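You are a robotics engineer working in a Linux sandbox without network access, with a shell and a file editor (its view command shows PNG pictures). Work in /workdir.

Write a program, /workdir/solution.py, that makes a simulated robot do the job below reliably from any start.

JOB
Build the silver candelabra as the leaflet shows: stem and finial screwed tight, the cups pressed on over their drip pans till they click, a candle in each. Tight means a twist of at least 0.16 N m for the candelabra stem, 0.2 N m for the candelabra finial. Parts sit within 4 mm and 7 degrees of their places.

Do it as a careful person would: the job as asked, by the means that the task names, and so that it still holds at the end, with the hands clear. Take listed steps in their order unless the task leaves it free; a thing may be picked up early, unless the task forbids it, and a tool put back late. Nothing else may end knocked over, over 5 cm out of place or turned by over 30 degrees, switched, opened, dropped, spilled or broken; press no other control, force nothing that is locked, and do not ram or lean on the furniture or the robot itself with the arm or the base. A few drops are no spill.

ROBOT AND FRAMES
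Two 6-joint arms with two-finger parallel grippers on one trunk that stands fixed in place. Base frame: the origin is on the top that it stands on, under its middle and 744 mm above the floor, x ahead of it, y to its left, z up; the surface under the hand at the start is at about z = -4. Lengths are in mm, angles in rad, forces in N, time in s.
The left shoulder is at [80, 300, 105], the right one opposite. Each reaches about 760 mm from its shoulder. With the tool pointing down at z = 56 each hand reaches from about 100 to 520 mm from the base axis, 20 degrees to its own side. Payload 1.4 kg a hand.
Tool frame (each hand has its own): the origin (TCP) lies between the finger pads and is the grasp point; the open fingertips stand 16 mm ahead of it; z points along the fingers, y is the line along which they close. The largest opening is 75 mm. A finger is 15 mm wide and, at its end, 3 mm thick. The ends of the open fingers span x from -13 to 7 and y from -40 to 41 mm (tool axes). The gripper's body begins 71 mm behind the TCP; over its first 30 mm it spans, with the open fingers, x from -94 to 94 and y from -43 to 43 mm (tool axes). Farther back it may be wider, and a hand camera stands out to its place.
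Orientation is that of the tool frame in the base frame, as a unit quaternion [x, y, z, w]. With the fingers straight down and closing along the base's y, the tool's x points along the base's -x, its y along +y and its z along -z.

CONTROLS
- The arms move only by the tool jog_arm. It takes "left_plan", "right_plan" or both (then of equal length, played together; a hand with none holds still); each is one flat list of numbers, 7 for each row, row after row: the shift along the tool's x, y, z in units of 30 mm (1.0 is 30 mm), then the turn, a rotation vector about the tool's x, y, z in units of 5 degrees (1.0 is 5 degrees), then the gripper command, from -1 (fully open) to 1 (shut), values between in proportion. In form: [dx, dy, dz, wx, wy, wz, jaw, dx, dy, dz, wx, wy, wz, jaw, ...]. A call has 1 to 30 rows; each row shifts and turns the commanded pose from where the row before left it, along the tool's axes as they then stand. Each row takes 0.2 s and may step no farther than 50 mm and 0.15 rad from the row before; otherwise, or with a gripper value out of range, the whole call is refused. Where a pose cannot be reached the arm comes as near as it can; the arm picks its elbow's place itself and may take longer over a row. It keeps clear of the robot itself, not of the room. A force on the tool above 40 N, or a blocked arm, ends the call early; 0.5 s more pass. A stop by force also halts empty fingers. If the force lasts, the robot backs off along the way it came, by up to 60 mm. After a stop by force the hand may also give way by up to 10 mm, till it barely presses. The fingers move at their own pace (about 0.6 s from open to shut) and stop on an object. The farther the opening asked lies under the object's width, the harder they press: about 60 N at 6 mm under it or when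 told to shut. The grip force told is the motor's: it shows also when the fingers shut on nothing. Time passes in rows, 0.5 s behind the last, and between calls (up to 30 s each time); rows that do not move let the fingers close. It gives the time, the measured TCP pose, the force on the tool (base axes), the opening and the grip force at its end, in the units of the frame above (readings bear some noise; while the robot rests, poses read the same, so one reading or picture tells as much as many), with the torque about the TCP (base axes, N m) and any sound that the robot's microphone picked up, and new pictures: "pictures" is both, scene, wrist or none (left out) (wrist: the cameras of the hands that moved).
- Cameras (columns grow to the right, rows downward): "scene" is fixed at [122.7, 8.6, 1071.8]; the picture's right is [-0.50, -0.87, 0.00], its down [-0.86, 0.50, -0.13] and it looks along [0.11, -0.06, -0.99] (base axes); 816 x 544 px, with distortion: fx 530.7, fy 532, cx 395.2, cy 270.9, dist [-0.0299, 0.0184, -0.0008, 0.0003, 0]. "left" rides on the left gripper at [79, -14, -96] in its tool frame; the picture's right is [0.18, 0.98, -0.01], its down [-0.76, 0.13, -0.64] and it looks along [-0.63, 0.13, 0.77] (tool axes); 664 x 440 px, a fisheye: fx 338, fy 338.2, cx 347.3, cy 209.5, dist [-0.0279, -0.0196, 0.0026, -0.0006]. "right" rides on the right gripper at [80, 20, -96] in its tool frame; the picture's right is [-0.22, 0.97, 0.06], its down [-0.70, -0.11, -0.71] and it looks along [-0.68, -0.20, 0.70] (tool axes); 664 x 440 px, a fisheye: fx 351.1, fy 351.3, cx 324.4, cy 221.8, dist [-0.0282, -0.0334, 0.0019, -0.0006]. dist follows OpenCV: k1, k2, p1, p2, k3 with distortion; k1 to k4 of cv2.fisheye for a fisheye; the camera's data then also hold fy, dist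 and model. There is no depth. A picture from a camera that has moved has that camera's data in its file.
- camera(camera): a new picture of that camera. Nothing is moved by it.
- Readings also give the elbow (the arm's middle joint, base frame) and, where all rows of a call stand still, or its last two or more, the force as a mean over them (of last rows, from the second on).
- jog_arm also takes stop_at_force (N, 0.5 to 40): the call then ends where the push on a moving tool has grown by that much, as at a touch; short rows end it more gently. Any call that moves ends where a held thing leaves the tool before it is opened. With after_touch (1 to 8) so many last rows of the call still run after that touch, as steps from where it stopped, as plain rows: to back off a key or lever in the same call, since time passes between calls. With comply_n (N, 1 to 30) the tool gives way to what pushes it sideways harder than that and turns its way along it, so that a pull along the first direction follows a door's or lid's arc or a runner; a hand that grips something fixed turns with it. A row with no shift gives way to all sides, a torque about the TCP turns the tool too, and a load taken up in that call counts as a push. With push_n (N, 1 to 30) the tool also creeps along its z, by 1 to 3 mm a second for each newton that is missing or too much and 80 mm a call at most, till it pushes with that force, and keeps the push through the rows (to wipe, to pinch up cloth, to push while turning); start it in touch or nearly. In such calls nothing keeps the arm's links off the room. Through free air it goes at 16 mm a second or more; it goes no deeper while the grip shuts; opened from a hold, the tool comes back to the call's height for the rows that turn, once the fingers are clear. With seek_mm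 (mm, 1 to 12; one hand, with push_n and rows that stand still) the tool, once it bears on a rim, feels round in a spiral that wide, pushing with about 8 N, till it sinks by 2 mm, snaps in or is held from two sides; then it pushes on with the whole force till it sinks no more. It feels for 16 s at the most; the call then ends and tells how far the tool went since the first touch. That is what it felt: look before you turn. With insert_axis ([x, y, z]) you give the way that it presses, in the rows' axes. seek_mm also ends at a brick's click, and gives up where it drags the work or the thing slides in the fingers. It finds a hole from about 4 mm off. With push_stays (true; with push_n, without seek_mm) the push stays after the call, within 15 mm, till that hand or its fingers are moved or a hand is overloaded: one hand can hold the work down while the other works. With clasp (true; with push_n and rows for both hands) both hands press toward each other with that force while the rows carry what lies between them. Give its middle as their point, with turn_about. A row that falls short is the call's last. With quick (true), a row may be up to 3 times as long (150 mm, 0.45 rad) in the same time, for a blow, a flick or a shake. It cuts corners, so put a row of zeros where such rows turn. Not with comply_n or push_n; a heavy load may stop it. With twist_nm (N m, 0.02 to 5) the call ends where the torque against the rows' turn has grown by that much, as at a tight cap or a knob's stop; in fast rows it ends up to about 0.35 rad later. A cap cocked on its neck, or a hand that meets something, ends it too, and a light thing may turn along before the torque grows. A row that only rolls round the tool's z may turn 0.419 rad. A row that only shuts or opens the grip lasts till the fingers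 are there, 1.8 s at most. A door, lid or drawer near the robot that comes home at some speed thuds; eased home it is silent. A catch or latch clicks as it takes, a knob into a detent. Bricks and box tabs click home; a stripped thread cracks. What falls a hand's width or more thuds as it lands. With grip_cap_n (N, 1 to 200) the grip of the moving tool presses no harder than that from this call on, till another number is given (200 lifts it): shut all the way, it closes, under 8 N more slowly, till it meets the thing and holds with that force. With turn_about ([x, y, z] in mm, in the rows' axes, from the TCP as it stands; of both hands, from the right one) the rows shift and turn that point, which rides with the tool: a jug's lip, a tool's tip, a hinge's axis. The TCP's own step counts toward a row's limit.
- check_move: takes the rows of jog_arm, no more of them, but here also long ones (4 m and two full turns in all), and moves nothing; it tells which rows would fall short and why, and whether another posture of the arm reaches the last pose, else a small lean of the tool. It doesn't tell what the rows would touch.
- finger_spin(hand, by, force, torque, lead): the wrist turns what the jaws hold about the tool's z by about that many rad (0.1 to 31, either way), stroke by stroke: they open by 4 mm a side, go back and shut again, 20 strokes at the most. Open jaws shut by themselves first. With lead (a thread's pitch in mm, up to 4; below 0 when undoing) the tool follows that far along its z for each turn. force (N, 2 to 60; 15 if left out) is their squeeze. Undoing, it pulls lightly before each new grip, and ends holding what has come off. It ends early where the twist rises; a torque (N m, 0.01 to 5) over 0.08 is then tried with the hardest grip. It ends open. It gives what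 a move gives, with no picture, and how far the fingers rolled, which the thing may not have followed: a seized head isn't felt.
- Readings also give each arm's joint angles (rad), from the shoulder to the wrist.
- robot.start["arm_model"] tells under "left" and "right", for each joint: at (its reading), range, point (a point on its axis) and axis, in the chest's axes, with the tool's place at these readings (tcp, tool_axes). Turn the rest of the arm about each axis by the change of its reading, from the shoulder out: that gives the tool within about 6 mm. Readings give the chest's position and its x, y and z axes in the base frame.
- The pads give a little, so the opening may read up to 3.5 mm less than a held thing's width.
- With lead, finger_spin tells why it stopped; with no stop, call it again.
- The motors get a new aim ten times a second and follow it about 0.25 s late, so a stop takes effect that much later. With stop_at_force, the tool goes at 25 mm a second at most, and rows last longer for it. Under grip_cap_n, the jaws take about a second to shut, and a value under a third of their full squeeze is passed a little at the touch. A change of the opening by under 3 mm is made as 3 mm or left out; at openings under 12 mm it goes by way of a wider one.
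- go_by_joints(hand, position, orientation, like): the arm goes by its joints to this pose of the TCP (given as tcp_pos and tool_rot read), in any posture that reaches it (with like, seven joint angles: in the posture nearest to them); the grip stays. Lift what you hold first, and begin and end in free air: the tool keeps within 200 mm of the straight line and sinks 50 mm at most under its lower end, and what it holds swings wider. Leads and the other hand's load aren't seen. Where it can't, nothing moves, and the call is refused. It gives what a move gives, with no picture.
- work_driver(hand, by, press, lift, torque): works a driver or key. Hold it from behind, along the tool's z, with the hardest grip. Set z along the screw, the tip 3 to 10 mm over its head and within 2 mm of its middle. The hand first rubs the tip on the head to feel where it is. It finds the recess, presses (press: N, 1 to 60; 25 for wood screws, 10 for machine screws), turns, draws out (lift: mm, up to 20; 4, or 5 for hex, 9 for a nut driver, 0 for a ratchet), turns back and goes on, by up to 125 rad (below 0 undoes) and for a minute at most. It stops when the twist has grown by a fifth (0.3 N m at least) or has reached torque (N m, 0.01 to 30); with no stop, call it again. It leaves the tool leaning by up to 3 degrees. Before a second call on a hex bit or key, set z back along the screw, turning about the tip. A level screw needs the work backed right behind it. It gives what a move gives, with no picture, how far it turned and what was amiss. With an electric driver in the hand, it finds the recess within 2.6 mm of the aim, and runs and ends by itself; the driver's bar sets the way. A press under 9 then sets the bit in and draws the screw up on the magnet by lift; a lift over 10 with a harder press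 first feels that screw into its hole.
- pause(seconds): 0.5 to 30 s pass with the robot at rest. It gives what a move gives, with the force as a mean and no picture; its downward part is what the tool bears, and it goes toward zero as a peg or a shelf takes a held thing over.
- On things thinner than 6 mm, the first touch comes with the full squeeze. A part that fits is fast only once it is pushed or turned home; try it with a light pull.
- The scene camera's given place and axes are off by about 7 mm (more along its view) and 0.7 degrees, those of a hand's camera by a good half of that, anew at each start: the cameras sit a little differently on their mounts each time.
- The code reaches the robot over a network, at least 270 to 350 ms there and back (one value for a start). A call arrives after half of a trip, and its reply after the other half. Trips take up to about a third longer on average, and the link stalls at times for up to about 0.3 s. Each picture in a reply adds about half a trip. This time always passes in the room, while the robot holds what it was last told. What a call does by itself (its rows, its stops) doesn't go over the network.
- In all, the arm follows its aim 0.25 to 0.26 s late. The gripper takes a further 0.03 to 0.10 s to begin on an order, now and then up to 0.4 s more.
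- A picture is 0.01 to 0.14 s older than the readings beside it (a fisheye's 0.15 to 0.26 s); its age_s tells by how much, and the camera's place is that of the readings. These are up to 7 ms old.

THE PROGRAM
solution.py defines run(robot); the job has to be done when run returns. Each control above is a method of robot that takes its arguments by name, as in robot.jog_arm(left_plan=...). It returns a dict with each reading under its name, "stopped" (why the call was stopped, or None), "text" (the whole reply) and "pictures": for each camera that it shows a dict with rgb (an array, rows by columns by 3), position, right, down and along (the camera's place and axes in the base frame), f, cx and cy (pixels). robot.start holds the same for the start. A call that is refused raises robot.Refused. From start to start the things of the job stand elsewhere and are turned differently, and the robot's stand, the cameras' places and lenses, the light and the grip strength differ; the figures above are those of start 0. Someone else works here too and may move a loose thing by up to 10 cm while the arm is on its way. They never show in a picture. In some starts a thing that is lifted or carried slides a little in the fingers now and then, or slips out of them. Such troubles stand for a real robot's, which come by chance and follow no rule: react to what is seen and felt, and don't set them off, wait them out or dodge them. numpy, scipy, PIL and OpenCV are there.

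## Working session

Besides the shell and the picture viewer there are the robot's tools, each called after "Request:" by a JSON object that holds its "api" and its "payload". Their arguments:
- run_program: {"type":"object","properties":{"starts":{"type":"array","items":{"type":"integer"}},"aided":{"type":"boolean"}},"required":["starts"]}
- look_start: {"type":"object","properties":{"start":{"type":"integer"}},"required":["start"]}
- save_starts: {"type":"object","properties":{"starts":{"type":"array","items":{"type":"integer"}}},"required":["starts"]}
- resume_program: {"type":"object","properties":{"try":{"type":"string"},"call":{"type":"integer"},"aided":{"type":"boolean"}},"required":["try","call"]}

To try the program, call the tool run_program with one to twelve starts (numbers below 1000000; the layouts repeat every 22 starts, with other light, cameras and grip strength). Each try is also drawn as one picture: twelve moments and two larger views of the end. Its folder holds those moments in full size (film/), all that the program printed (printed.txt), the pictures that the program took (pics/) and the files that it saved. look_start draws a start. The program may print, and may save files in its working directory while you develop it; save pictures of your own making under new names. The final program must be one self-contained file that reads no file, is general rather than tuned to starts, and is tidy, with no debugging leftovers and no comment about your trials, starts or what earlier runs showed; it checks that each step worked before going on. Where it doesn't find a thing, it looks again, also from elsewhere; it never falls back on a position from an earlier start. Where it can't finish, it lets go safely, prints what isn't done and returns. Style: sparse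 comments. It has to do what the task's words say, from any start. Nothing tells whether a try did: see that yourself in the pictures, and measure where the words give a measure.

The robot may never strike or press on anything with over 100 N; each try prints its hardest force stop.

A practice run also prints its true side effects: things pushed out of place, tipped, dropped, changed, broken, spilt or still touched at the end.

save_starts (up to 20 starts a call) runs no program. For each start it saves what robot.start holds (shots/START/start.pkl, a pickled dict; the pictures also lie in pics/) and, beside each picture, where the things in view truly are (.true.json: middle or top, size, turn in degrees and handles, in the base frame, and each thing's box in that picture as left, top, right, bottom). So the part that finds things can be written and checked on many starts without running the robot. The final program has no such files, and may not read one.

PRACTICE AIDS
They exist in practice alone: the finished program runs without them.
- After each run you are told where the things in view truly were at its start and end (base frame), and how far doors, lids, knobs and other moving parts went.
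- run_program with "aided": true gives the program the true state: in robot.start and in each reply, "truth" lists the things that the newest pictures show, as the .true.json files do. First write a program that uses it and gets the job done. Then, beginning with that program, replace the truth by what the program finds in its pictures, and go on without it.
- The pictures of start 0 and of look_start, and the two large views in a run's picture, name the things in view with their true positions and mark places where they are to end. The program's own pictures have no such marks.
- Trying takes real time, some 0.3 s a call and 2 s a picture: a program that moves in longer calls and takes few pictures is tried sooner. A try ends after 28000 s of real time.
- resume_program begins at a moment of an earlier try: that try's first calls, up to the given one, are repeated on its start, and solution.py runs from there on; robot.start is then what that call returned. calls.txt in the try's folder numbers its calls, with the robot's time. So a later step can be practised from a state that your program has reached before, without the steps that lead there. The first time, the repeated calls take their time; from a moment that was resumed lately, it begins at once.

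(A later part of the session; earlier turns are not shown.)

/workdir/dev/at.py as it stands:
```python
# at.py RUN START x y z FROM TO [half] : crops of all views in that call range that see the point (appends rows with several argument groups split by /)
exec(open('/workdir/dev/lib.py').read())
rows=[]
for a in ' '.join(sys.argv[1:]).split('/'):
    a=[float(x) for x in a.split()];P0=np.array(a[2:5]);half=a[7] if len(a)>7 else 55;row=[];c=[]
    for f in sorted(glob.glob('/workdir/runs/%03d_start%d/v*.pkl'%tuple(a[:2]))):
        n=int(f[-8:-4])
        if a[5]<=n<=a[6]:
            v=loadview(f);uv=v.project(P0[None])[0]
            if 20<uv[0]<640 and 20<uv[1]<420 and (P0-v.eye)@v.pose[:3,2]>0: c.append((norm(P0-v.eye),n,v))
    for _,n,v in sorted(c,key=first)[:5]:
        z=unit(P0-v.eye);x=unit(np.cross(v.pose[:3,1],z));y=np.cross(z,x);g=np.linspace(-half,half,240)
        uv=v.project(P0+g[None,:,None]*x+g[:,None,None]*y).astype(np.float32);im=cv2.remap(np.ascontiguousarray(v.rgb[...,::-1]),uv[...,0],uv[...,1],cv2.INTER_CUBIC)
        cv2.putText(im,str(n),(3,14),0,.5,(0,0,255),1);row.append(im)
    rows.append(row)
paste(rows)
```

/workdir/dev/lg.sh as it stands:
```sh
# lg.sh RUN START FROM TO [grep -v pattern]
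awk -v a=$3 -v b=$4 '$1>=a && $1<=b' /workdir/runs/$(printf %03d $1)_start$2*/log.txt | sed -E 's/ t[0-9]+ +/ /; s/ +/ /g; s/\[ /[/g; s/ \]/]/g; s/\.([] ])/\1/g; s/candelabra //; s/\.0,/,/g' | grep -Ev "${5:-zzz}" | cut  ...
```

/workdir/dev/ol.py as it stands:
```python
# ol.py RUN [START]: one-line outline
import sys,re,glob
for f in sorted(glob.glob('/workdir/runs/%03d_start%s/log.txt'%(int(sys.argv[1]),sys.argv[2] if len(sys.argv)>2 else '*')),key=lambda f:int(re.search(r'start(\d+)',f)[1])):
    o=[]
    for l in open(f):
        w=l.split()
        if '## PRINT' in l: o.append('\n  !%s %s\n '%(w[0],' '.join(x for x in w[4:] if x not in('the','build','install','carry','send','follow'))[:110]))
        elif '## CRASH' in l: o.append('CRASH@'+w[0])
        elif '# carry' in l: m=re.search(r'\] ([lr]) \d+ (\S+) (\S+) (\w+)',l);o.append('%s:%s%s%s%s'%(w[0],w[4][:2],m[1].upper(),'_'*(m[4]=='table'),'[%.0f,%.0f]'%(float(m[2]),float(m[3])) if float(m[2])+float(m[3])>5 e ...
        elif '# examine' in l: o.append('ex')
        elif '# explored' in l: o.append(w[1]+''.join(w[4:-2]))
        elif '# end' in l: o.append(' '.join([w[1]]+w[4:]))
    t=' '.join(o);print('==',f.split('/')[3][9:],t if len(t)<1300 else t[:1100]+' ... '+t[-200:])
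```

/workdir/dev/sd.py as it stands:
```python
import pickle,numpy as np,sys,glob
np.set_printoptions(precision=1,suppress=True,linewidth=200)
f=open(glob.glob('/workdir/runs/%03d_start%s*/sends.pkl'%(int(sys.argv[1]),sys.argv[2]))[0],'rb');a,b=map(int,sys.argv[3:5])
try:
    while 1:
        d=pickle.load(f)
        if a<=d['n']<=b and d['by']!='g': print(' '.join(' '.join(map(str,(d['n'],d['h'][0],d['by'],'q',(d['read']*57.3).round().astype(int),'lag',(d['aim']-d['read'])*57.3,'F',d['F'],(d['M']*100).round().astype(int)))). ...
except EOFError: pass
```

```bash
cd /workdir && python3 dev/ol.py 37 117 | tail -22 | cut -c1-260; cat dev/xt.py; cat dev/hook.py | cut -c1-240 | sed -n 1,140p
```

```text
== 117 t226{} 103:stR 200:huR 
  !209 hub is gone insert reach move check_hold
  233:huR 267:fiR 399:arL 434:arL 487:arR_ 508:arR 543:arR_[4,1] 574:arR_ 607:arL[7,5] 640:paR 674:paR 704:paR 745:paR 779:cuR 815:cuR_ 832:cuL ex 883:cuR_ 902:cuL ex 949:cuR_[6,0] 
  !960 cup is gone set_down put_down reach move check_hold
  ex 
  !1113 cup is gone examine
  
  !1325 a cup is not to be found
  
  !1550 a cup is not to be found
  
  !1777 a cup is not to be found
  t4889 real 5464 busy 4619 cpu 592 mem 382
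# hard picks only
STOP=lambda k,B:Spy.fails>=5 or Spy.now>1000
def mr(s,kind):
    o=[(s.pick_costs(p).min(),p) for p in s.room.parts if not p.placed and not p.moves and (min(norm(p.centre-a.base) for a in s.arms)>490 or min(norm(p.centre-a.base) for a in s.arms)<180 or p.kind=='arm' and tilt(p.pose)<.3)]
    o=[(c,p) for c,p in o if c>3.5 or p.kind=='arm' and (tilt(p.pose)<.3 or p.centre[1]<-600)]
    note('   hard',*['%s%s%.0f'%(p.kind,p.centre.round(),c) for c,p in o])
    if not o: raise SystemExit
    c,p=min(o,key=first);picks=s.pick_costs(p)
    if not p.examined: s.examine(p)
    elif picks.min()<4 or not s.unblock(p,picks.min()): s.set_aside(p,picks)
    return True
Builder.make_room=mr;Builder.weigh_site=lambda s:None
_rep=Fitter.report
def rep(s,arm,seat,t):
    _rep(s,arm,seat,t)
    if 'pull' in t: state(arm.other);s.look(arm);say('arm',arm.part.centre)
Fitter.report=rep


import pickle,time,os,sys,traceback,zlib,resource
np.set_printoptions(precision=1,suppress=True,linewidth=200)
def overlay(v,bodies,n=330,others=()):
    P,T,w=visible_edges(v,bodies,[*others,*v.clutter]);A=np.vstack([apply(p,s.sparse) for s,p in bodies]);P0=(A.min(0)+A.max(0))/2
    z=unit(P0-v.eye);x=unit(np.cross(v.pose[:3,1],z));y=np.cross(z,x);Dd=norm(P0-v.eye)
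    pr=lambda Q:np.c_[Q@x,Q@y]*(Dd/(Q@z))[:,None]
    half=np.abs(pr(A-v.eye)).max()*1.15
    g=np.linspace(-half,half,n);uv=v.project(P0+g[None,:,None]*x+g[:,None,None]*y).astype(np.float32)
    im=cv2.remap(np.ascontiguousarray(v.rgb[...,::-1]),uv[...,0],uv[...,1],cv2.INTER_CUBIC)
    for a,b in zip((pr(P-v.eye)/half+1)/2*(n-1),w): cv2.circle(im,tuple(np.round(a*8).astype(int).tolist()),5,(0,0,255) if b==1 else (0,200,0),-1,cv2.LINE_AA,3)
    return im
class Spy:
    n=0;t0=time.time();truth=[];now=0;busy=0;fails=0
    def __init__(s,robot): s.r=robot;s.start=dict(robot.start);s.Refused=robot.Refused
    def __getattr__(s,name):
        def f(**k):
            t=time.time()
            try: r=getattr(s.r,name)(**k)
            except s.Refused as e: note('!! refused',name,str(e)[:140]);raise
            Spy.n+=1;Spy.busy+=time.time()-t;Spy.now=r.get('time',Spy.now)
            if r.get('pictures'): Spy.truth=r.get('truth') or []
            ex={a:b for a,b in r.items() if not a.startswith(('left_','right_','chest')) and a not in('text','time','pictures','truth','taken','arm_model') and 'joints allow' not in a and 'so far' not in a and b}
            if ex: note('!!',str(ex)[:160])
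            return r
        return f
def note(*a):
    with open('log.txt','a') as f: __import__('builtins').print('%d t%.0f'%(Spy.n,Spy.now),*a,file=f)
def print(*a): Spy.fails+=1;__import__('builtins').print(*a) if not isinstance(a[0],Exception) else 0;note('## PRINT',*a,*([f.name for f in traceback.extract_tb(a[0].__traceback__) if len(f.name)>1] if isinstance(a[0],Exception) else []))
NAME={'foot':'foot','stem':'a stem','hub':'hub','finial':'finial','arm':'a arm','pan':'drip pan','cup':' cup','candle':'red candle'}
def say(kind,near):
    T=[t for t in Spy.truth if NAME[kind] in t['name']]
    if T: t=min(T,key=lambda t:norm(t['centre']-near));note('   T',t['name'],t['centre'],'yaw',t['yaw'],'tilt',t['tilt'],'d',t['centre']-near)
def state(a,tag=''): note(a.name[0],tag,a.pose()[:3,3],'lag',(a.aim-a.reading)/DEG,'F',a.force,(a.torque*100).round().astype(int),'o',a.opening)
_fit=fit
def fit(views,group,pose,free,others=(),*a,**k):
    T,s=_fit(views,group,pose,free,others,*a,**k);by=sys._getframe(1).f_code.co_name
    if by not in('merit','fit_trays','evidence','attempt'):
        g=[(group,np.eye(4))] if isinstance(group,Shape) else group;nm=[n for n in SHAPES if SHAPES[n] is g[-1][0]][0] if isinstance(group,Shape) else 'host%d'%len(g)
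        c=a[0] if a else apply(g[-1][1],g[-1][0].centre);note('  ',by,''.join(v.arm.name[0] for v in views),nm,'%.2f'%s,apply(T,c)-apply(pose,c),rotvec(T[:3,:3]@pose[:3,:3].T)/DEG)
        for v in views: cv2.imwrite('f%04d_%s_%s.jpg'%(v.n,by,nm),overlay(v,[(sh,T@o) for sh,o in g],others=others))
    return T,s
def wrapm(cls,name,before=None,after=None):
    f=getattr(cls,name)
    def g(*a,**k):
        if before: before(*a,**k)
        r=f(*a,**k)
        if after: after(r,*a,**k)
        return r
    setattr(cls,name,g)
def _looked(v,self,arm):
    v.n=Spy.n
    pickle.dump(dict(pic=dict(arm.reply['pictures'][arm.name],rgb=cv2.imencode('.png',v.rgb[...,::-1])[1]),tool=arm.pose(),mount=arm.mount,opening=arm.opening,hold=arm.hold,held=arm.part and arm.part.kind,arm=arm.name,q=arm.joints(),offset=
wrapm(Eyes,'look',after=_looked)
_fh=Hands.find_hold
def find_hold(s,arm,views,*a):
    h=arm.hold;_fh(s,arm,views,*a);p=arm.part;o=[b.body for b in s.built()];d=difference(h,arm.hold,apply(inv(h),8*UP))
    note('   hold',''.join(v.arm.name[0] for v in views),p.kind,'%.2f'%evidence(views,*p.body,o),d[:3],d[3:]/DEG)
    for v in views: cv2.imwrite('f%04d_hold_%s.jpg'%(v.n,p.kind),overlay(v,[p.body],others=o))
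Hands.find_hold=find_hold
def save(B,pending=None):
    class P(pickle.Pickler):
        def persistent_id(s,o):
            if isinstance(o,Spy): return 'robot',
            if isinstance(o,type) and globals().get(o.__name__) is o: return 'class',o.__name__
            if isinstance(o,Shape): return next((('shape',n) for n in SHAPES if SHAPES[n] is o),('mat',(o.box[1]-2).tolist()))
            if isinstance(o,dict) and 'pictures' in o: return 'reply',{k:v for k,v in o.items() if k!='pictures'}
            if isinstance(o,np.ndarray) and o.nbytes>2e5:
                n='a%08x.npz'%zlib.crc32(o.tobytes())
                if not os.path.exists(n): np.savez_compressed(n,o)
                return 'array',n
    P(open('s%04d.pkl'%Spy.n,'wb')).dump((B,pending))
def restore(robot,path):
    class U(pickle.Unpickler):
        def persistent_load(s,p):
            k=p[0]
            return robot if k=='robot' else globals()[p[1]] if k=='class' else SHAPES[p[1]] if k=='shape' else p[1] if k=='reply' else np.load(os.path.dirname(path)+'/'+p[1])['arr_0'] if k=='array' else Shape(slab(2*p[1][0],-p[1][1],p[1][1]
    B,pending=U(open(path,'rb')).load();B.grudges={k:np.zeros((2,len(g.cost))) for k,g in GRASPS.items()}
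    return B,pending
_send=Arm.send
def send(self,aims,rest=2,**o):
    try: _send(self,aims,rest,**o)
    finally:
        with open('sends.pkl','ab') as f: pickle.dump(dict(n=Spy.n,t=Spy.now,h=self.name,aim=self.aim,read=self.reading,q=self.joints(),F=self.force,M=self.torque,o=self.opening,jaw=self.jaw,g=self.reply[self.name+'_grasp_force'],rows=len(a
Arm.send=send
_settle=Arm.settle
def settle(self):
    a=self.reading;_settle(self);d=(self.reading-a)/DEG
    if np.abs(d).max()>2.5: note('settle moved',d,'lag',(self.aim-self.reading)/DEG)
Arm.settle=settle
def report(self,arm,seat,t):
    if arm.part is None or seat is None: state(arm,t)
    else: p=arm.pose()@arm.hold;note('  ',t,seat.miss(p),'tilt',rotvec(seat.pose[:3,:3].T@p[:3,:3])/DEG,'F',arm.force,*(['o',arm.opening] if 'press' in t else []))
    if 'press' in t and SEE:
        v=self.look(arm);cv2.imwrite('f%04d_press.jpg'%v.n,overlay(v,[(SHAPES['cup'],seat.pose),(SHAPES['pan'],seat.pose)]))
        note('   S',*['%s%s %d'%(x['name'][-4:],np.array(x['centre']),x['tilt']) for x in Spy.truth if 'hub' in x['name'] or norm(x['centre']-seat.mouth)<60])
Fitter.report=report
def _carry(s,part,picks,place,costs):
    t=effort(picks)+np.minimum(costs,40)[...,None];a,k,j=np.unravel_index(t.argmin(),t.shape);G=GRASPS[part.kind];seat=isinstance(place,Seat)
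    note('# carry',part.kind,part.centre.round(),'lr'[a],k,'%.1f %.1f'%(picks[a,k,j],costs[a,k]),'seat' if seat else 'table',(place.pose if seat else place)[:3,3].round(),'lean %.0f'%(180-tilt(G.poses[k,0])/DEG))
wrapm(Builder,'carry',_carry)
wrapm(Builder,'next_kind',save)
wrapm(Hands,'pick',after=lambda r,s,arm,part,g:(note('   picked',arm.width),say(part.kind,part.centre)))
wrapm(Fitter,'insert',lambda s,*a:(save(s,('insert',*a)),note('   insert')))
wrapm(Fitter,'gauge',after=lambda r,s,arm,*a:say(arm.part.kind,arm.part.centre))
wrapm(Fitter,'check_seat',lambda s,part,seat,v:say(part.kind,apply(seat.pose,part.shape.centre)),lambda r,s,part,seat,v:note('# seated',part.kind,seat.miss(part.pose),'%.1f'%(tilt(inv(seat.pose)@part.pose)/DEG),part.fast))
wrapm(Hands,'meeting',after=lambda r,s,a,g:note('# meeting %.1f'%r[0],r[2],r[1] is not None and a.forward(r[1])[:3,3]))
wrapm(Hands,'hand_over',after=lambda r,s,a,*_:(note('# passed',a.other.width),say(a.other.part.kind,a.other.part.centre)))
wrapm(Fitter,'drag',lambda s,p:note('# drag',p))
wrapm(Hands,'work_loose',lambda s,a:note('# work loose'))
wrapm(Builder,'look_into',after=lambda r,s,seat,v:note('   look_into',seat.kind,seat.mouth,s.room.parts[-1].kind,s.room.parts[-1].centre,s.room.parts[-1].merit))
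wrapm(Builder,'recover',lambda s,t:note('# recover'))
wrapm(Eyes,'examine',lambda s,p:note('# examine',p.kind,p.centre,'%.2f'%p.merit))
wrapm(Eyes,'peek',after=lambda r,s,p,*a:note('   peek',p,[v.n for v in r]))
wrapm(Chart,'search',after=lambda r,s,*a:note('   search',*['%s%s%.1f'%(p.kind[:3],p.centre[:2].round().astype(int),p.merit) for p in r[0] if len(r[0])<6],'|',*['%s%s%.1f'%(p.kind[:3],p.centre[:2].round().astype(int),p.merit) for p in r[1]]
wrapm(Eyes,'explore',after=lambda r,s:note('# explored',{k:v for k,v in s.missing().items() if v},'table %.1f'%s.room.table))
RESUME=STOP=SEE=None
_run=run
def run(robot):
    robot=Spy(robot)
    if STOP: wrapm(Builder,'next_kind',after=lambda r,s:STOP(r,s) and (_ for _ in ()).throw(SystemExit))
    if RESUME:
        B,pending=restore(robot,'/workdir/runs/'+RESUME);Spy.n=int(RESUME[-8:-4]);Builder.explore=lambda s:None;Builder.__init__=lambda s,r:s.__dict__.update(B.__dict__);_nk=Builder.next_kind
        def nk(s): Builder.next_kind=_nk;getattr(s,pending[0])(*pending[1:]);return s.next_kind()
        if pending: Builder.next_kind=nk
    try: _run(robot)
    except SystemExit: pass
    except Exception: note('## CRASH',traceback.format_exc()[-900:])
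    note('# end real %.0f busy %.0f cpu %.0f mem %d'%(time.time()-Spy.t0,Spy.busy,time.process_time(),resource.getrusage(0).ru_maxrss/1000))
```

```bash
cd /workdir && sh dev/lg.sh 37 117 940 965 | cut -c1-220; python3 dev/sd.py 37 117 950 961 | cut -c1-200; python3 dev/ol.py 36 | cut -c1-200
```

```text
949 peek [710.4 -510.2 11.1] [943, 946, 949]
949 # carry cup [711 -510 14] r 63 6.1 0.0 table [469 -160 7] lean 54
952 take_hold r cup 0.35 [0.1 -1.3 -1.5] [-0.7 0.8 0.3]
959 hold r cup 0.36 [-0.5 -0.1 -1.1] [-0.9 -1 -0.7]
959 picked 26.6
960 !! {'stopped': 'stopped in row 7 (right hand): the held thing left the tool; the commanded pose is now the measured one', 'hea
960 ## PRINT the cup is gone build install carry set_down put_down reach move follow send send check_hold
960 # recover
950 r move q [-24 52 64 22 84 102] lag [ 0.5 1.3 1. -1.8 -1. 1.5] F [ 0.5 -1.1 1.1] [-4 6 -1]
953 r close_in q [-23 64 48 26 85 102] lag [ 0.4 1.7 -1.4 0.9 0.6 1. ] F [-6.9 2.9 0.1] [-1 -3 5]
954 r close_in q [-23 64 48 26 85 102] lag [ 0.7 0.7 -0.7 0.2 1.8 0.2] F [-4.7 0.3 3.4] [3 7 5]
955 r close_in q [-23 64 48 26 87 103] lag [ 0.7 0.4 -0.3 0.1 1.5 0.7] F [-0.6 -1. 3.2] [ 3 11 2]
956 r close_in q [-24 65 45 29 84 103] lag [-0.3 3.9 -0.3 4.3 0.4 -0.8] F [-5.3 2.3 4.7] [ 0 6 -2]
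957 r take_hold q [-24 66 44 29 84 103] lag [-0.2 3.5 0.2 4.1 0.4 -0.8] F [-6. 2.6 4.7] [ 1 0 -1]
958 r pick q [-24 54 60 25 84 103] lag [-0.4 -1.7 0.5 -1.2 -1. -0.8] F [ 5.4 -1.9 -0.1] [ 0 1 -5]
960 r move q [-21 43 49 26 78 107] lag [0. 0. 0. 0. 0. 0.] F [-0.5 0. -1.5] [-6 -1 -1]
== 89 t495{} ex 197:arR_[5,1] 
  !201 right arm stopped: row 1 (row 1: arm would meet robot's body; short by 8.0 mm and 0.052 rad) mr set_aside pick
  214:arR_[6,1] 
  !219 right arm stopped: row 9 (row 9: arm would meet robot's body; short by 12.0 mm and 0.07 rad) mr set_aside pick
  232:arR_[6,2] ex 260:cuL_[inf,0] 
  !260 Stopped, as no hand can move cup. Not done: 4 candle, 4 pan, 1 hub, 1 stem, 4 arm, 1 finial, 4 cup.
  t658 real 759 busy 536 cpu 103 mem 388
== 95 t220{} ex 112:cuR_[11,1] t312 real 433 busy 263 cpu 51 mem 368
== 97 t222{} ex t268 real 397 busy 217 cpu 48 mem 373
== 99 t220{} ex 112:cuR_ t304 real 436 busy 256 cpu 54 mem 368
== 100 t274{} t274 real 397 busy 221 cpu 50 mem 372
== 103 t225{} ex 112:arL_ 
  !115 arm is gone mr set_aside pick take_hold
  ex 133:arL_[9,2] 
  !172 arm sticks mr set_aside pick
  188:arL_[9,5] 
  !228 arm sticks mr set_aside pick
  242:arL_[9,6] 
  !245 arm is gone mr set_aside pick take_hold
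  ex 263:arL_[10,6] 
  !271 arm is gone mr set_aside set_down put_down reach move check_hold
  t714 real 906 busy 705 cpu 81 mem 379
== 106 t223{} ex 116:arL_[2,14] t323 real 453 busy 273 cpu 51 mem 377
== 108 t464{} ex 222:arR_ 
  !228 left arm stopped: row 1 (row 1: arm would meet robot's body; short by 28.0 mm and 0.105 rad) mr set_aside pick
  262:arR_ 
  !268 left arm stopped: row 1 (row 1: arm would meet robot's body; short by 28.0 mm and 0.105 rad) mr set_aside pick
  304:arR_ 
  !310 left arm stopped: row 1 (row 1: arm would meet robot's body; short by 27.0 mm and 0.07 rad) mr set_aside pick 
  346:arR_ 
  !352 left arm stopped: row 1 (row 1: arm would meet robot's body; short by 29.0 mm and 0.07 rad) mr set_aside pick 
  388:arR_ 
  !394 left arm stopped: row 1 (row 1: arm would meet robot's body; short by 27.0 mm and 0.07 rad) mr set_aside pick 
  t756 real 888 busy 603 cpu 153 mem 378
== 109 t220{} t220 real 355 busy 178 cpu 49 mem 375
```

```bash
cd /workdir && sh dev/lg.sh 37 115 705 760 'hold|slid|sink' | cut -c1-250 | head -30; cat src/30_fit.py | sed -n 1,108p
```

```text
716 peek [476.1 32 15.9] [707, 713, 716]
716 search arm[683 326]1.4 | arm[478 30]1.4 arm[664 308]1.3
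716 # carry arm [683 326 40] l 781 0.2 0.0 table [524 31 21] lean 131
721 # recover
730 peek [682.9 326.4 15.9] [724, 727, 730]
730 search |
736 peek [691 253 15.9] [733, 736]
736 search |
743 peek [639 467 15.9] [739, 743]
743 search |


# ---------------------------------------------------------------- fitting shapes to pictures

def edge_profiles(view, P, T, reach):
    """How much of an edge there is at each step across the projected model edges."""
    uv = view.project(P)
    tangent = view.project(P + 0.5 * T) - uv
    length = norm(tangent) * norm(P - view.eye) / (0.5 * view.f[0])
    n = unit(tangent)[:, ::-1] * [1, -1]
    t = np.arange(-reach, reach + 0.01, 0.5)
    at = (uv[:, None] + n[:, None] * t[:, None]).astype(np.float32)
    S = cv2.remap(view.tensor(), at[..., 0], at[..., 1], cv2.INTER_LINEAR)
    aligned = S[..., 1] * (n[:, :1] ** 2 - n[:, 1:] ** 2) + S[..., 2] * 2 * n[:, :1] * n[:, 1:]
    g = cv2.GaussianBlur(np.sqrt(np.maximum(S[..., 0] + aligned, 0) / 2), (5, 1), 1.0)
    before, after = np.roll(g, 1, 1), np.roll(g, -1, 1)
    peak = (g > before) & (g >= after)
    peak[:, :2] = peak[:, -2:] = False
    i, j = np.nonzero(peak)
    top, a, b = g[i, j], before[i, j], after[i, j]
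    place = 2 * (j + (a - b) / (2 * (a + b - 2 * top)))
    strength = np.clip(aligned[i, j] / (S[i, j, 0] + 1e-9), 0, 1) ** 3 * top ** 1.5 / (top ** 1.5 + 1)
    peaks = np.zeros((len(P), 2 * len(t) - 1), np.float32)
    peaks[i, np.round(place).astype(int)] = strength
    return peaks, n, length, S[:, len(t) // 2, 3] > 0.5


def spread(peaks, sigma):
    """Each peak widened to a bell of that many pixels."""
    out = peaks.copy()
    for k in range(1, min(int(10 * sigma) + 1, peaks.shape[1])):
        bell = peaks * np.float32(np.exp(-0.5 * (k / 4 / sigma) ** 2))
        np.maximum(out[:, k:], bell[:, :-k], out=out[:, k:])
        np.maximum(out[:, :-k], bell[:, k:], out=out[:, :-k])
    return out


def visible_edges(view, bodies, others=(), thin=1):
    """Edges of the (shape, pose) bodies that the view can see."""
    found = []
    for k, (shape, pose) in enumerate(bodies):
        P, T, w = shape.edges(apply(inv(pose), view.eye), thin)
        P, T = apply(pose, P), T @ pose[:3, :3].T
        for m, (other, where) in enumerate([*bodies, *others]):
            if m != k:
                back = inv(where)
                free = ~other.hides(apply(back, P), apply(back, view.eye), -0.35 if m < len(bodies) else 1.0)
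                P, T, w = P[free], T[free], w[free]
        found.append((P, T, w))
    return [np.concatenate(a) for a in zip(*found)]


def displaced(pose, d, centre):
    return shifted(turned(pose, rotation(d[3:]), centre), d[:3])


def freedom(shift, turn, axes=np.eye(3)):
    """Likely errors of a pose: mm along and degrees about the axes."""
    sigma = np.r_[np.broadcast_to(shift, 3), np.broadcast_to(turn, 3) * DEG]
    return (np.kron(np.eye(2), axes) * sigma)[:, sigma > 0]


def fit(views, group, pose, free, others=(), centre=None, stages=(2.0, 1.2, 0.8, 0.7), thin=1):
    """Fits a rigid group of (shape, offset) to the views. Returns the pose and a score of 0 to 1."""
    if isinstance(group, Shape):
        group = [(group, np.eye(4))]
    if centre is None:
        centre = np.mean([apply(offset, shape.centre) for shape, offset in group], axis=0)
    rng, size = np.random.default_rng(0), free.shape[1]
    x, score = np.zeros(size), 0.0
    for stage, sigma in enumerate(stages):
        now = displaced(pose, free @ x, apply(pose, centre))
        reach, spacing = (24, 10, 6)[min(stage, 2)] if size else 4, thin * (2 if sigma > 1 else 1)
        tables, rates, weights = [], [], []
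        for view in views:
            bodies = [(shape, now @ offset) for shape, offset in group]
            P, T, w = visible_edges(view, bodies, [*others, *view.clutter], spacing)
            if not len(P):
                continue
            peaks, n, length, seen = edge_profiles(view, P, T, reach)
            grad = np.stack([((view.project(P + e / 2) - view.project(P - e / 2)) * n).sum(1) for e in np.eye(3)], 1)
            tables.append(peaks[seen])
            rates.append((np.c_[grad, np.cross(P - apply(now, centre), grad)] @ free)[seen])
            weights.append((w * np.minimum(length, 1))[seen])
        if sum(map(len, weights)) < 8:
            return pose, 0.0
        table, J, w = spread(np.vstack(tables), sigma), np.vstack(rates), np.concatenate(weights)
        w, J = np.float32(w / max(w.sum(), 60 / spacing)), np.float32(4 * J.T)
        starts = np.arange(len(w), dtype=np.int32) * table.shape[1]

        def support(steps):
            at = np.clip(steps.astype(np.float32) @ J + (4 * reach + 0.5), 0, 8 * reach).astype(np.int32)
            return table.ravel()[at + starts] @ w

        # An annealed swarm, whose steps move the edges by about the same amount in all directions.
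        swarm = np.zeros((1, size))
        stiffness = (J * w) @ J.T / 16
        for pixels in np.geomspace(reach / 4, sigma / 10, 9) if size else ():
            shake = np.linalg.cholesky(np.linalg.inv(stiffness / pixels ** 2 + np.eye(size) * reach / 4 / pixels))
            trial = swarm[rng.integers(len(swarm), size=500)] + rng.standard_normal((500, size)) @ shake.T
            trial = np.vstack([swarm, trial])
            swarm = trial[np.argsort(0.003 * ((trial + x) ** 2).sum(1) - support(trial))[:25]]
        x, score = x + swarm[0], float(support(swarm[:1])[0])
    return displaced(pose, free @ x, apply(pose, centre)), score


def evidence(views, group, pose, others=()):
    return fit(views, group, pose, np.zeros((6, 0)), others, stages=(0.8,))[1]
```

```bash
cd /workdir && python3 dev/at.py 37 115 683 326 40 705 731 90 >/dev/null; sh dev/lg.sh 37 115 690 722 | cut -c1-200 | head; sed -n 110,203p src/56_ground.py
```

```text
694 hold l arm 0.33 [-6.4 0.7 4.2] [-9 8.4 -5.1]
694 picked 9.0
694 T arm [171, 219, 55.0] yaw -65.0 tilt 83 d [0.5 -0.8 -3.4]
698 hold l arm 0.33 [0.5 -0.3 0.7] [-1.3 -1.5 0.7]
704 put_down l arm 0.19 [-2.8 6.5 -1.2] [1.7 -1 1.2]
716 peek [476.1 32 15.9] [707, 713, 716]
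716 search arm[683 326]1.4 | arm[478 30]1.4 arm[664 308]1.3
716 # carry arm [683 326 40] l 781 0.2 0.0 table [524 31 21] lean 131
721 take_hold l arm 0.06 [4.2 1.1 -0.1] [-0.2 0.3 3.7]
721 ## PRINT the arm is gone build install carry pick take_hold
        agreement = blur(t * t - tt, 3) / (blur(w * w - ww, 3) + 0.02)
        labels = ndimage.label(grown(grown(grown(agreement > 0.3, 20), -24), 4))[0]
        large = (np.bincount(labels.ravel())[labels] * STEP ** 2 > 6000) & (labels > 0)
        corners = cv2.boxPoints(cv2.minAreaRect(cv2.findNonZero(np.uint8(large)))).astype(np.int32)
        self.table, self.top = table, grown(cv2.fillConvexPoly(np.zeros(w.shape, np.uint8), corners, 1), -14)
        blue, green = (a / (w + 0.05) * grown(self.top, 40) for a in (blue, green))
        self.trays = fit_trays(views, [pose for pose, size in rectangles(blue > 0.6, table) if size[0] > 250][:2])
        self.mats = [Part("mat", pose, Shape(slab(size[0] - 4, 2 - size[1] / 2, size[1] / 2 - 2, 0, 6)))
                     for pose, size in rectangles(grown(grown(green > 0.6, 10), -10), table)]
        self.wood = self.top & (agreement > 0.3) & ~footprint(self.trays + self.mats, 8)
        self.fixtures = self.trays + self.mats + [Part("plate", frame(p=[60, y, table])) for y in (-300, 300)]
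        self.fixtures.append(Part("mast", frame(p=table * UP)))
        self.on_mats = footprint(self.mats, -4) & (green < 0.4)
        self.pattern = np.float32(t / (w + 0.05) * self.wood)
        self.surprise = {arm: self.learn([v for v in views if v.arm is arm], (self.wood, blue > 0.7, green > 0.8))
                         for arm in arms}

    def learn(self, views, masks):
        """A table of how unlike the ground each colour is."""
        counts = np.zeros((len(masks), np.prod(TONE_BINS)), np.float32)
        for view in views:
            flat, w = flatten(view, tones(view), self.table)
            for count, mask in zip(counts, masks):
                count += np.bincount(tone_bins(flat[grown(mask, -2) & (w > 0.08)]), minlength=len(count))
        surprise = np.ones(counts.shape[1], np.float32)
        for count in counts[counts.sum(1) > 500]:
            density = np.log(ndimage.gaussian_filter(count.reshape(TONE_BINS), 1).ravel() + 1e-6)
            usual = np.average(density, weights=count)
            surprise = np.minimum(surprise, np.clip((usual - density - 1.5) / 3, 0, 1))
        return surprise.astype(np.float32)

    def things(self, view, bodies):
        """For each pixel, how much it is unlike the ground, red, and near a glint; and its weight."""
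        values, edges = tones(view), copy.copy(view).tensor()[..., 0]
        red, odd = np.clip((values[..., 1] - 0.35) / 0.25, 0, 1), self.surprise[view.arm][tone_bins(values)]
        weight = view.usable().copy()
        for shape, pose in (p.body for p in self.trays + self.mats):
            ends = shape.creases[:, None, :3] + shape.creases[:, None, 3:6] * [[-3], [3]]
            cv2.polylines(weight, view.project(apply(pose, ends)).round().astype(np.int32), False, 0, 5)
        for shape, pose in bodies:
            cv2.fillConvexPoly(weight, cv2.convexHull(view.project(apply(pose, shape.sparse)).astype(np.int32)), 0)
        silver = (0.55 * odd + 0.45 * edges / (edges + 3)) * (1 - cv2.dilate(red, None))
        glint = cv2.morphologyEx(values[..., 0], cv2.MORPH_TOPHAT, np.ones((11, 11)))
        glint = cv2.dilate(glint * (1 - cv2.dilate(red, np.ones((7, 7)))) * weight, np.ones((7, 7)))
        return np.dstack([silver, red, np.clip((glint - 0.11) / 0.28, 0, 1), np.ones_like(odd)]) * weight[..., None]

    def register(self, view):
        """Corrects a later view's pose by the grain of the table."""
        texture = grain(view, np.clip(450 / (view.eye[2] - self.table), 1.2, 3), False)[..., 0]
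        flat, w = flatten(view, texture, self.table)
        valid, rates, gaps = self.wood & (w > 0.1), [], []
        for i, j in 10 * np.argwhere(cv2.blur(np.float32(valid), (29, 29))[20:-20:10, 20:-20:10] > 0.7) + 20:
            patch = np.s_[i - 17:i + 18, j - 17:j + 18]
            if (match := slip(self.pattern[patch], flat[patch] * valid[patch], 6)) is not None:
                ray = np.r_[from_map([i, j]), self.table] - view.eye
                moves = np.eye(3)[:2] - ray[:2, None] / ray[2] * UP
                rates.append(match[1] @ np.c_[moves, np.cross(ray, moves)] / STEP)
                gaps.append(-match[1] @ match[0])
        if len(gaps) > 5:
            free, x = freedom(2, 0.35), np.zeros(6)
            for limit in (20, 8, 4, 2, 2):
                weight = 1 / (1 + (norm(rates @ free @ x - gaps)[:, None] / limit) ** 2)
                A = (rates @ free * weight[..., None]).reshape(-1, 6)
                x = np.linalg.solve(A.T @ A + np.eye(6), A.T @ (gaps * weight).ravel())
            view.pose = displaced(view.pose, free @ x, view.eye)
        return view

    def covered(self, parts, size):
        """Where unknown things of at least that size hide the table."""
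        holes = self.top & ~grown(grown(self.wood, 8), -8) & ~footprint(self.fixtures + parts, 12)
        return grown(grown(holes, -size // 2), int(0.7 * size)) & holes

    def heights(self, parts):
        """How high the things may be that are no business of the robot's: those on the mats, and the leaflets."""
        thin = int(Room.CELL / STEP)
        on_mats = self.on_mats & ~footprint(parts, 8)
        inside = ndimage.distance_transform_edt(grown(grown(ndimage.binary_fill_holes(on_mats), -6), 6)) * STEP
        large = self.covered(parts, 100)
        rows = np.arange(len(large))[:, None]
        depth = (rows - np.maximum.accumulate(np.where(large, 0, rows))) * STEP
        leaning = np.where(table_grid(STEP, 0)[..., 0] > 380, np.minimum(15 + 2.5 * depth, 270), 110)
        heights = np.maximum(large * leaning, (inside > 0) * np.minimum(35 + 3 * inside, 85))
        return heights.reshape(Room.SIZE[0], thin, -1, thin).max((1, 3))


def best_views(views, point, count):
    """Views that show the point well and from different sides."""
    merit = np.array([np.sqrt(from_above(v, point + 12 * np.array([[[1, 0, 0], [-1, 1, 0], [-1, -1, 0], UP]]))[1]).mean()
                      / norm(v.eye - point) ** 0.5 for v in views])
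    ways, chosen = unit([v.eye - point for v in views]), []
    while len(chosen) < count and merit.max() > 1e-6:
        chosen.append(merit.argmax())
        merit *= np.minimum(1, norm(ways - ways[chosen[-1]]) / 0.5) ** 0.5
    return [views[k] for k in chosen]
```

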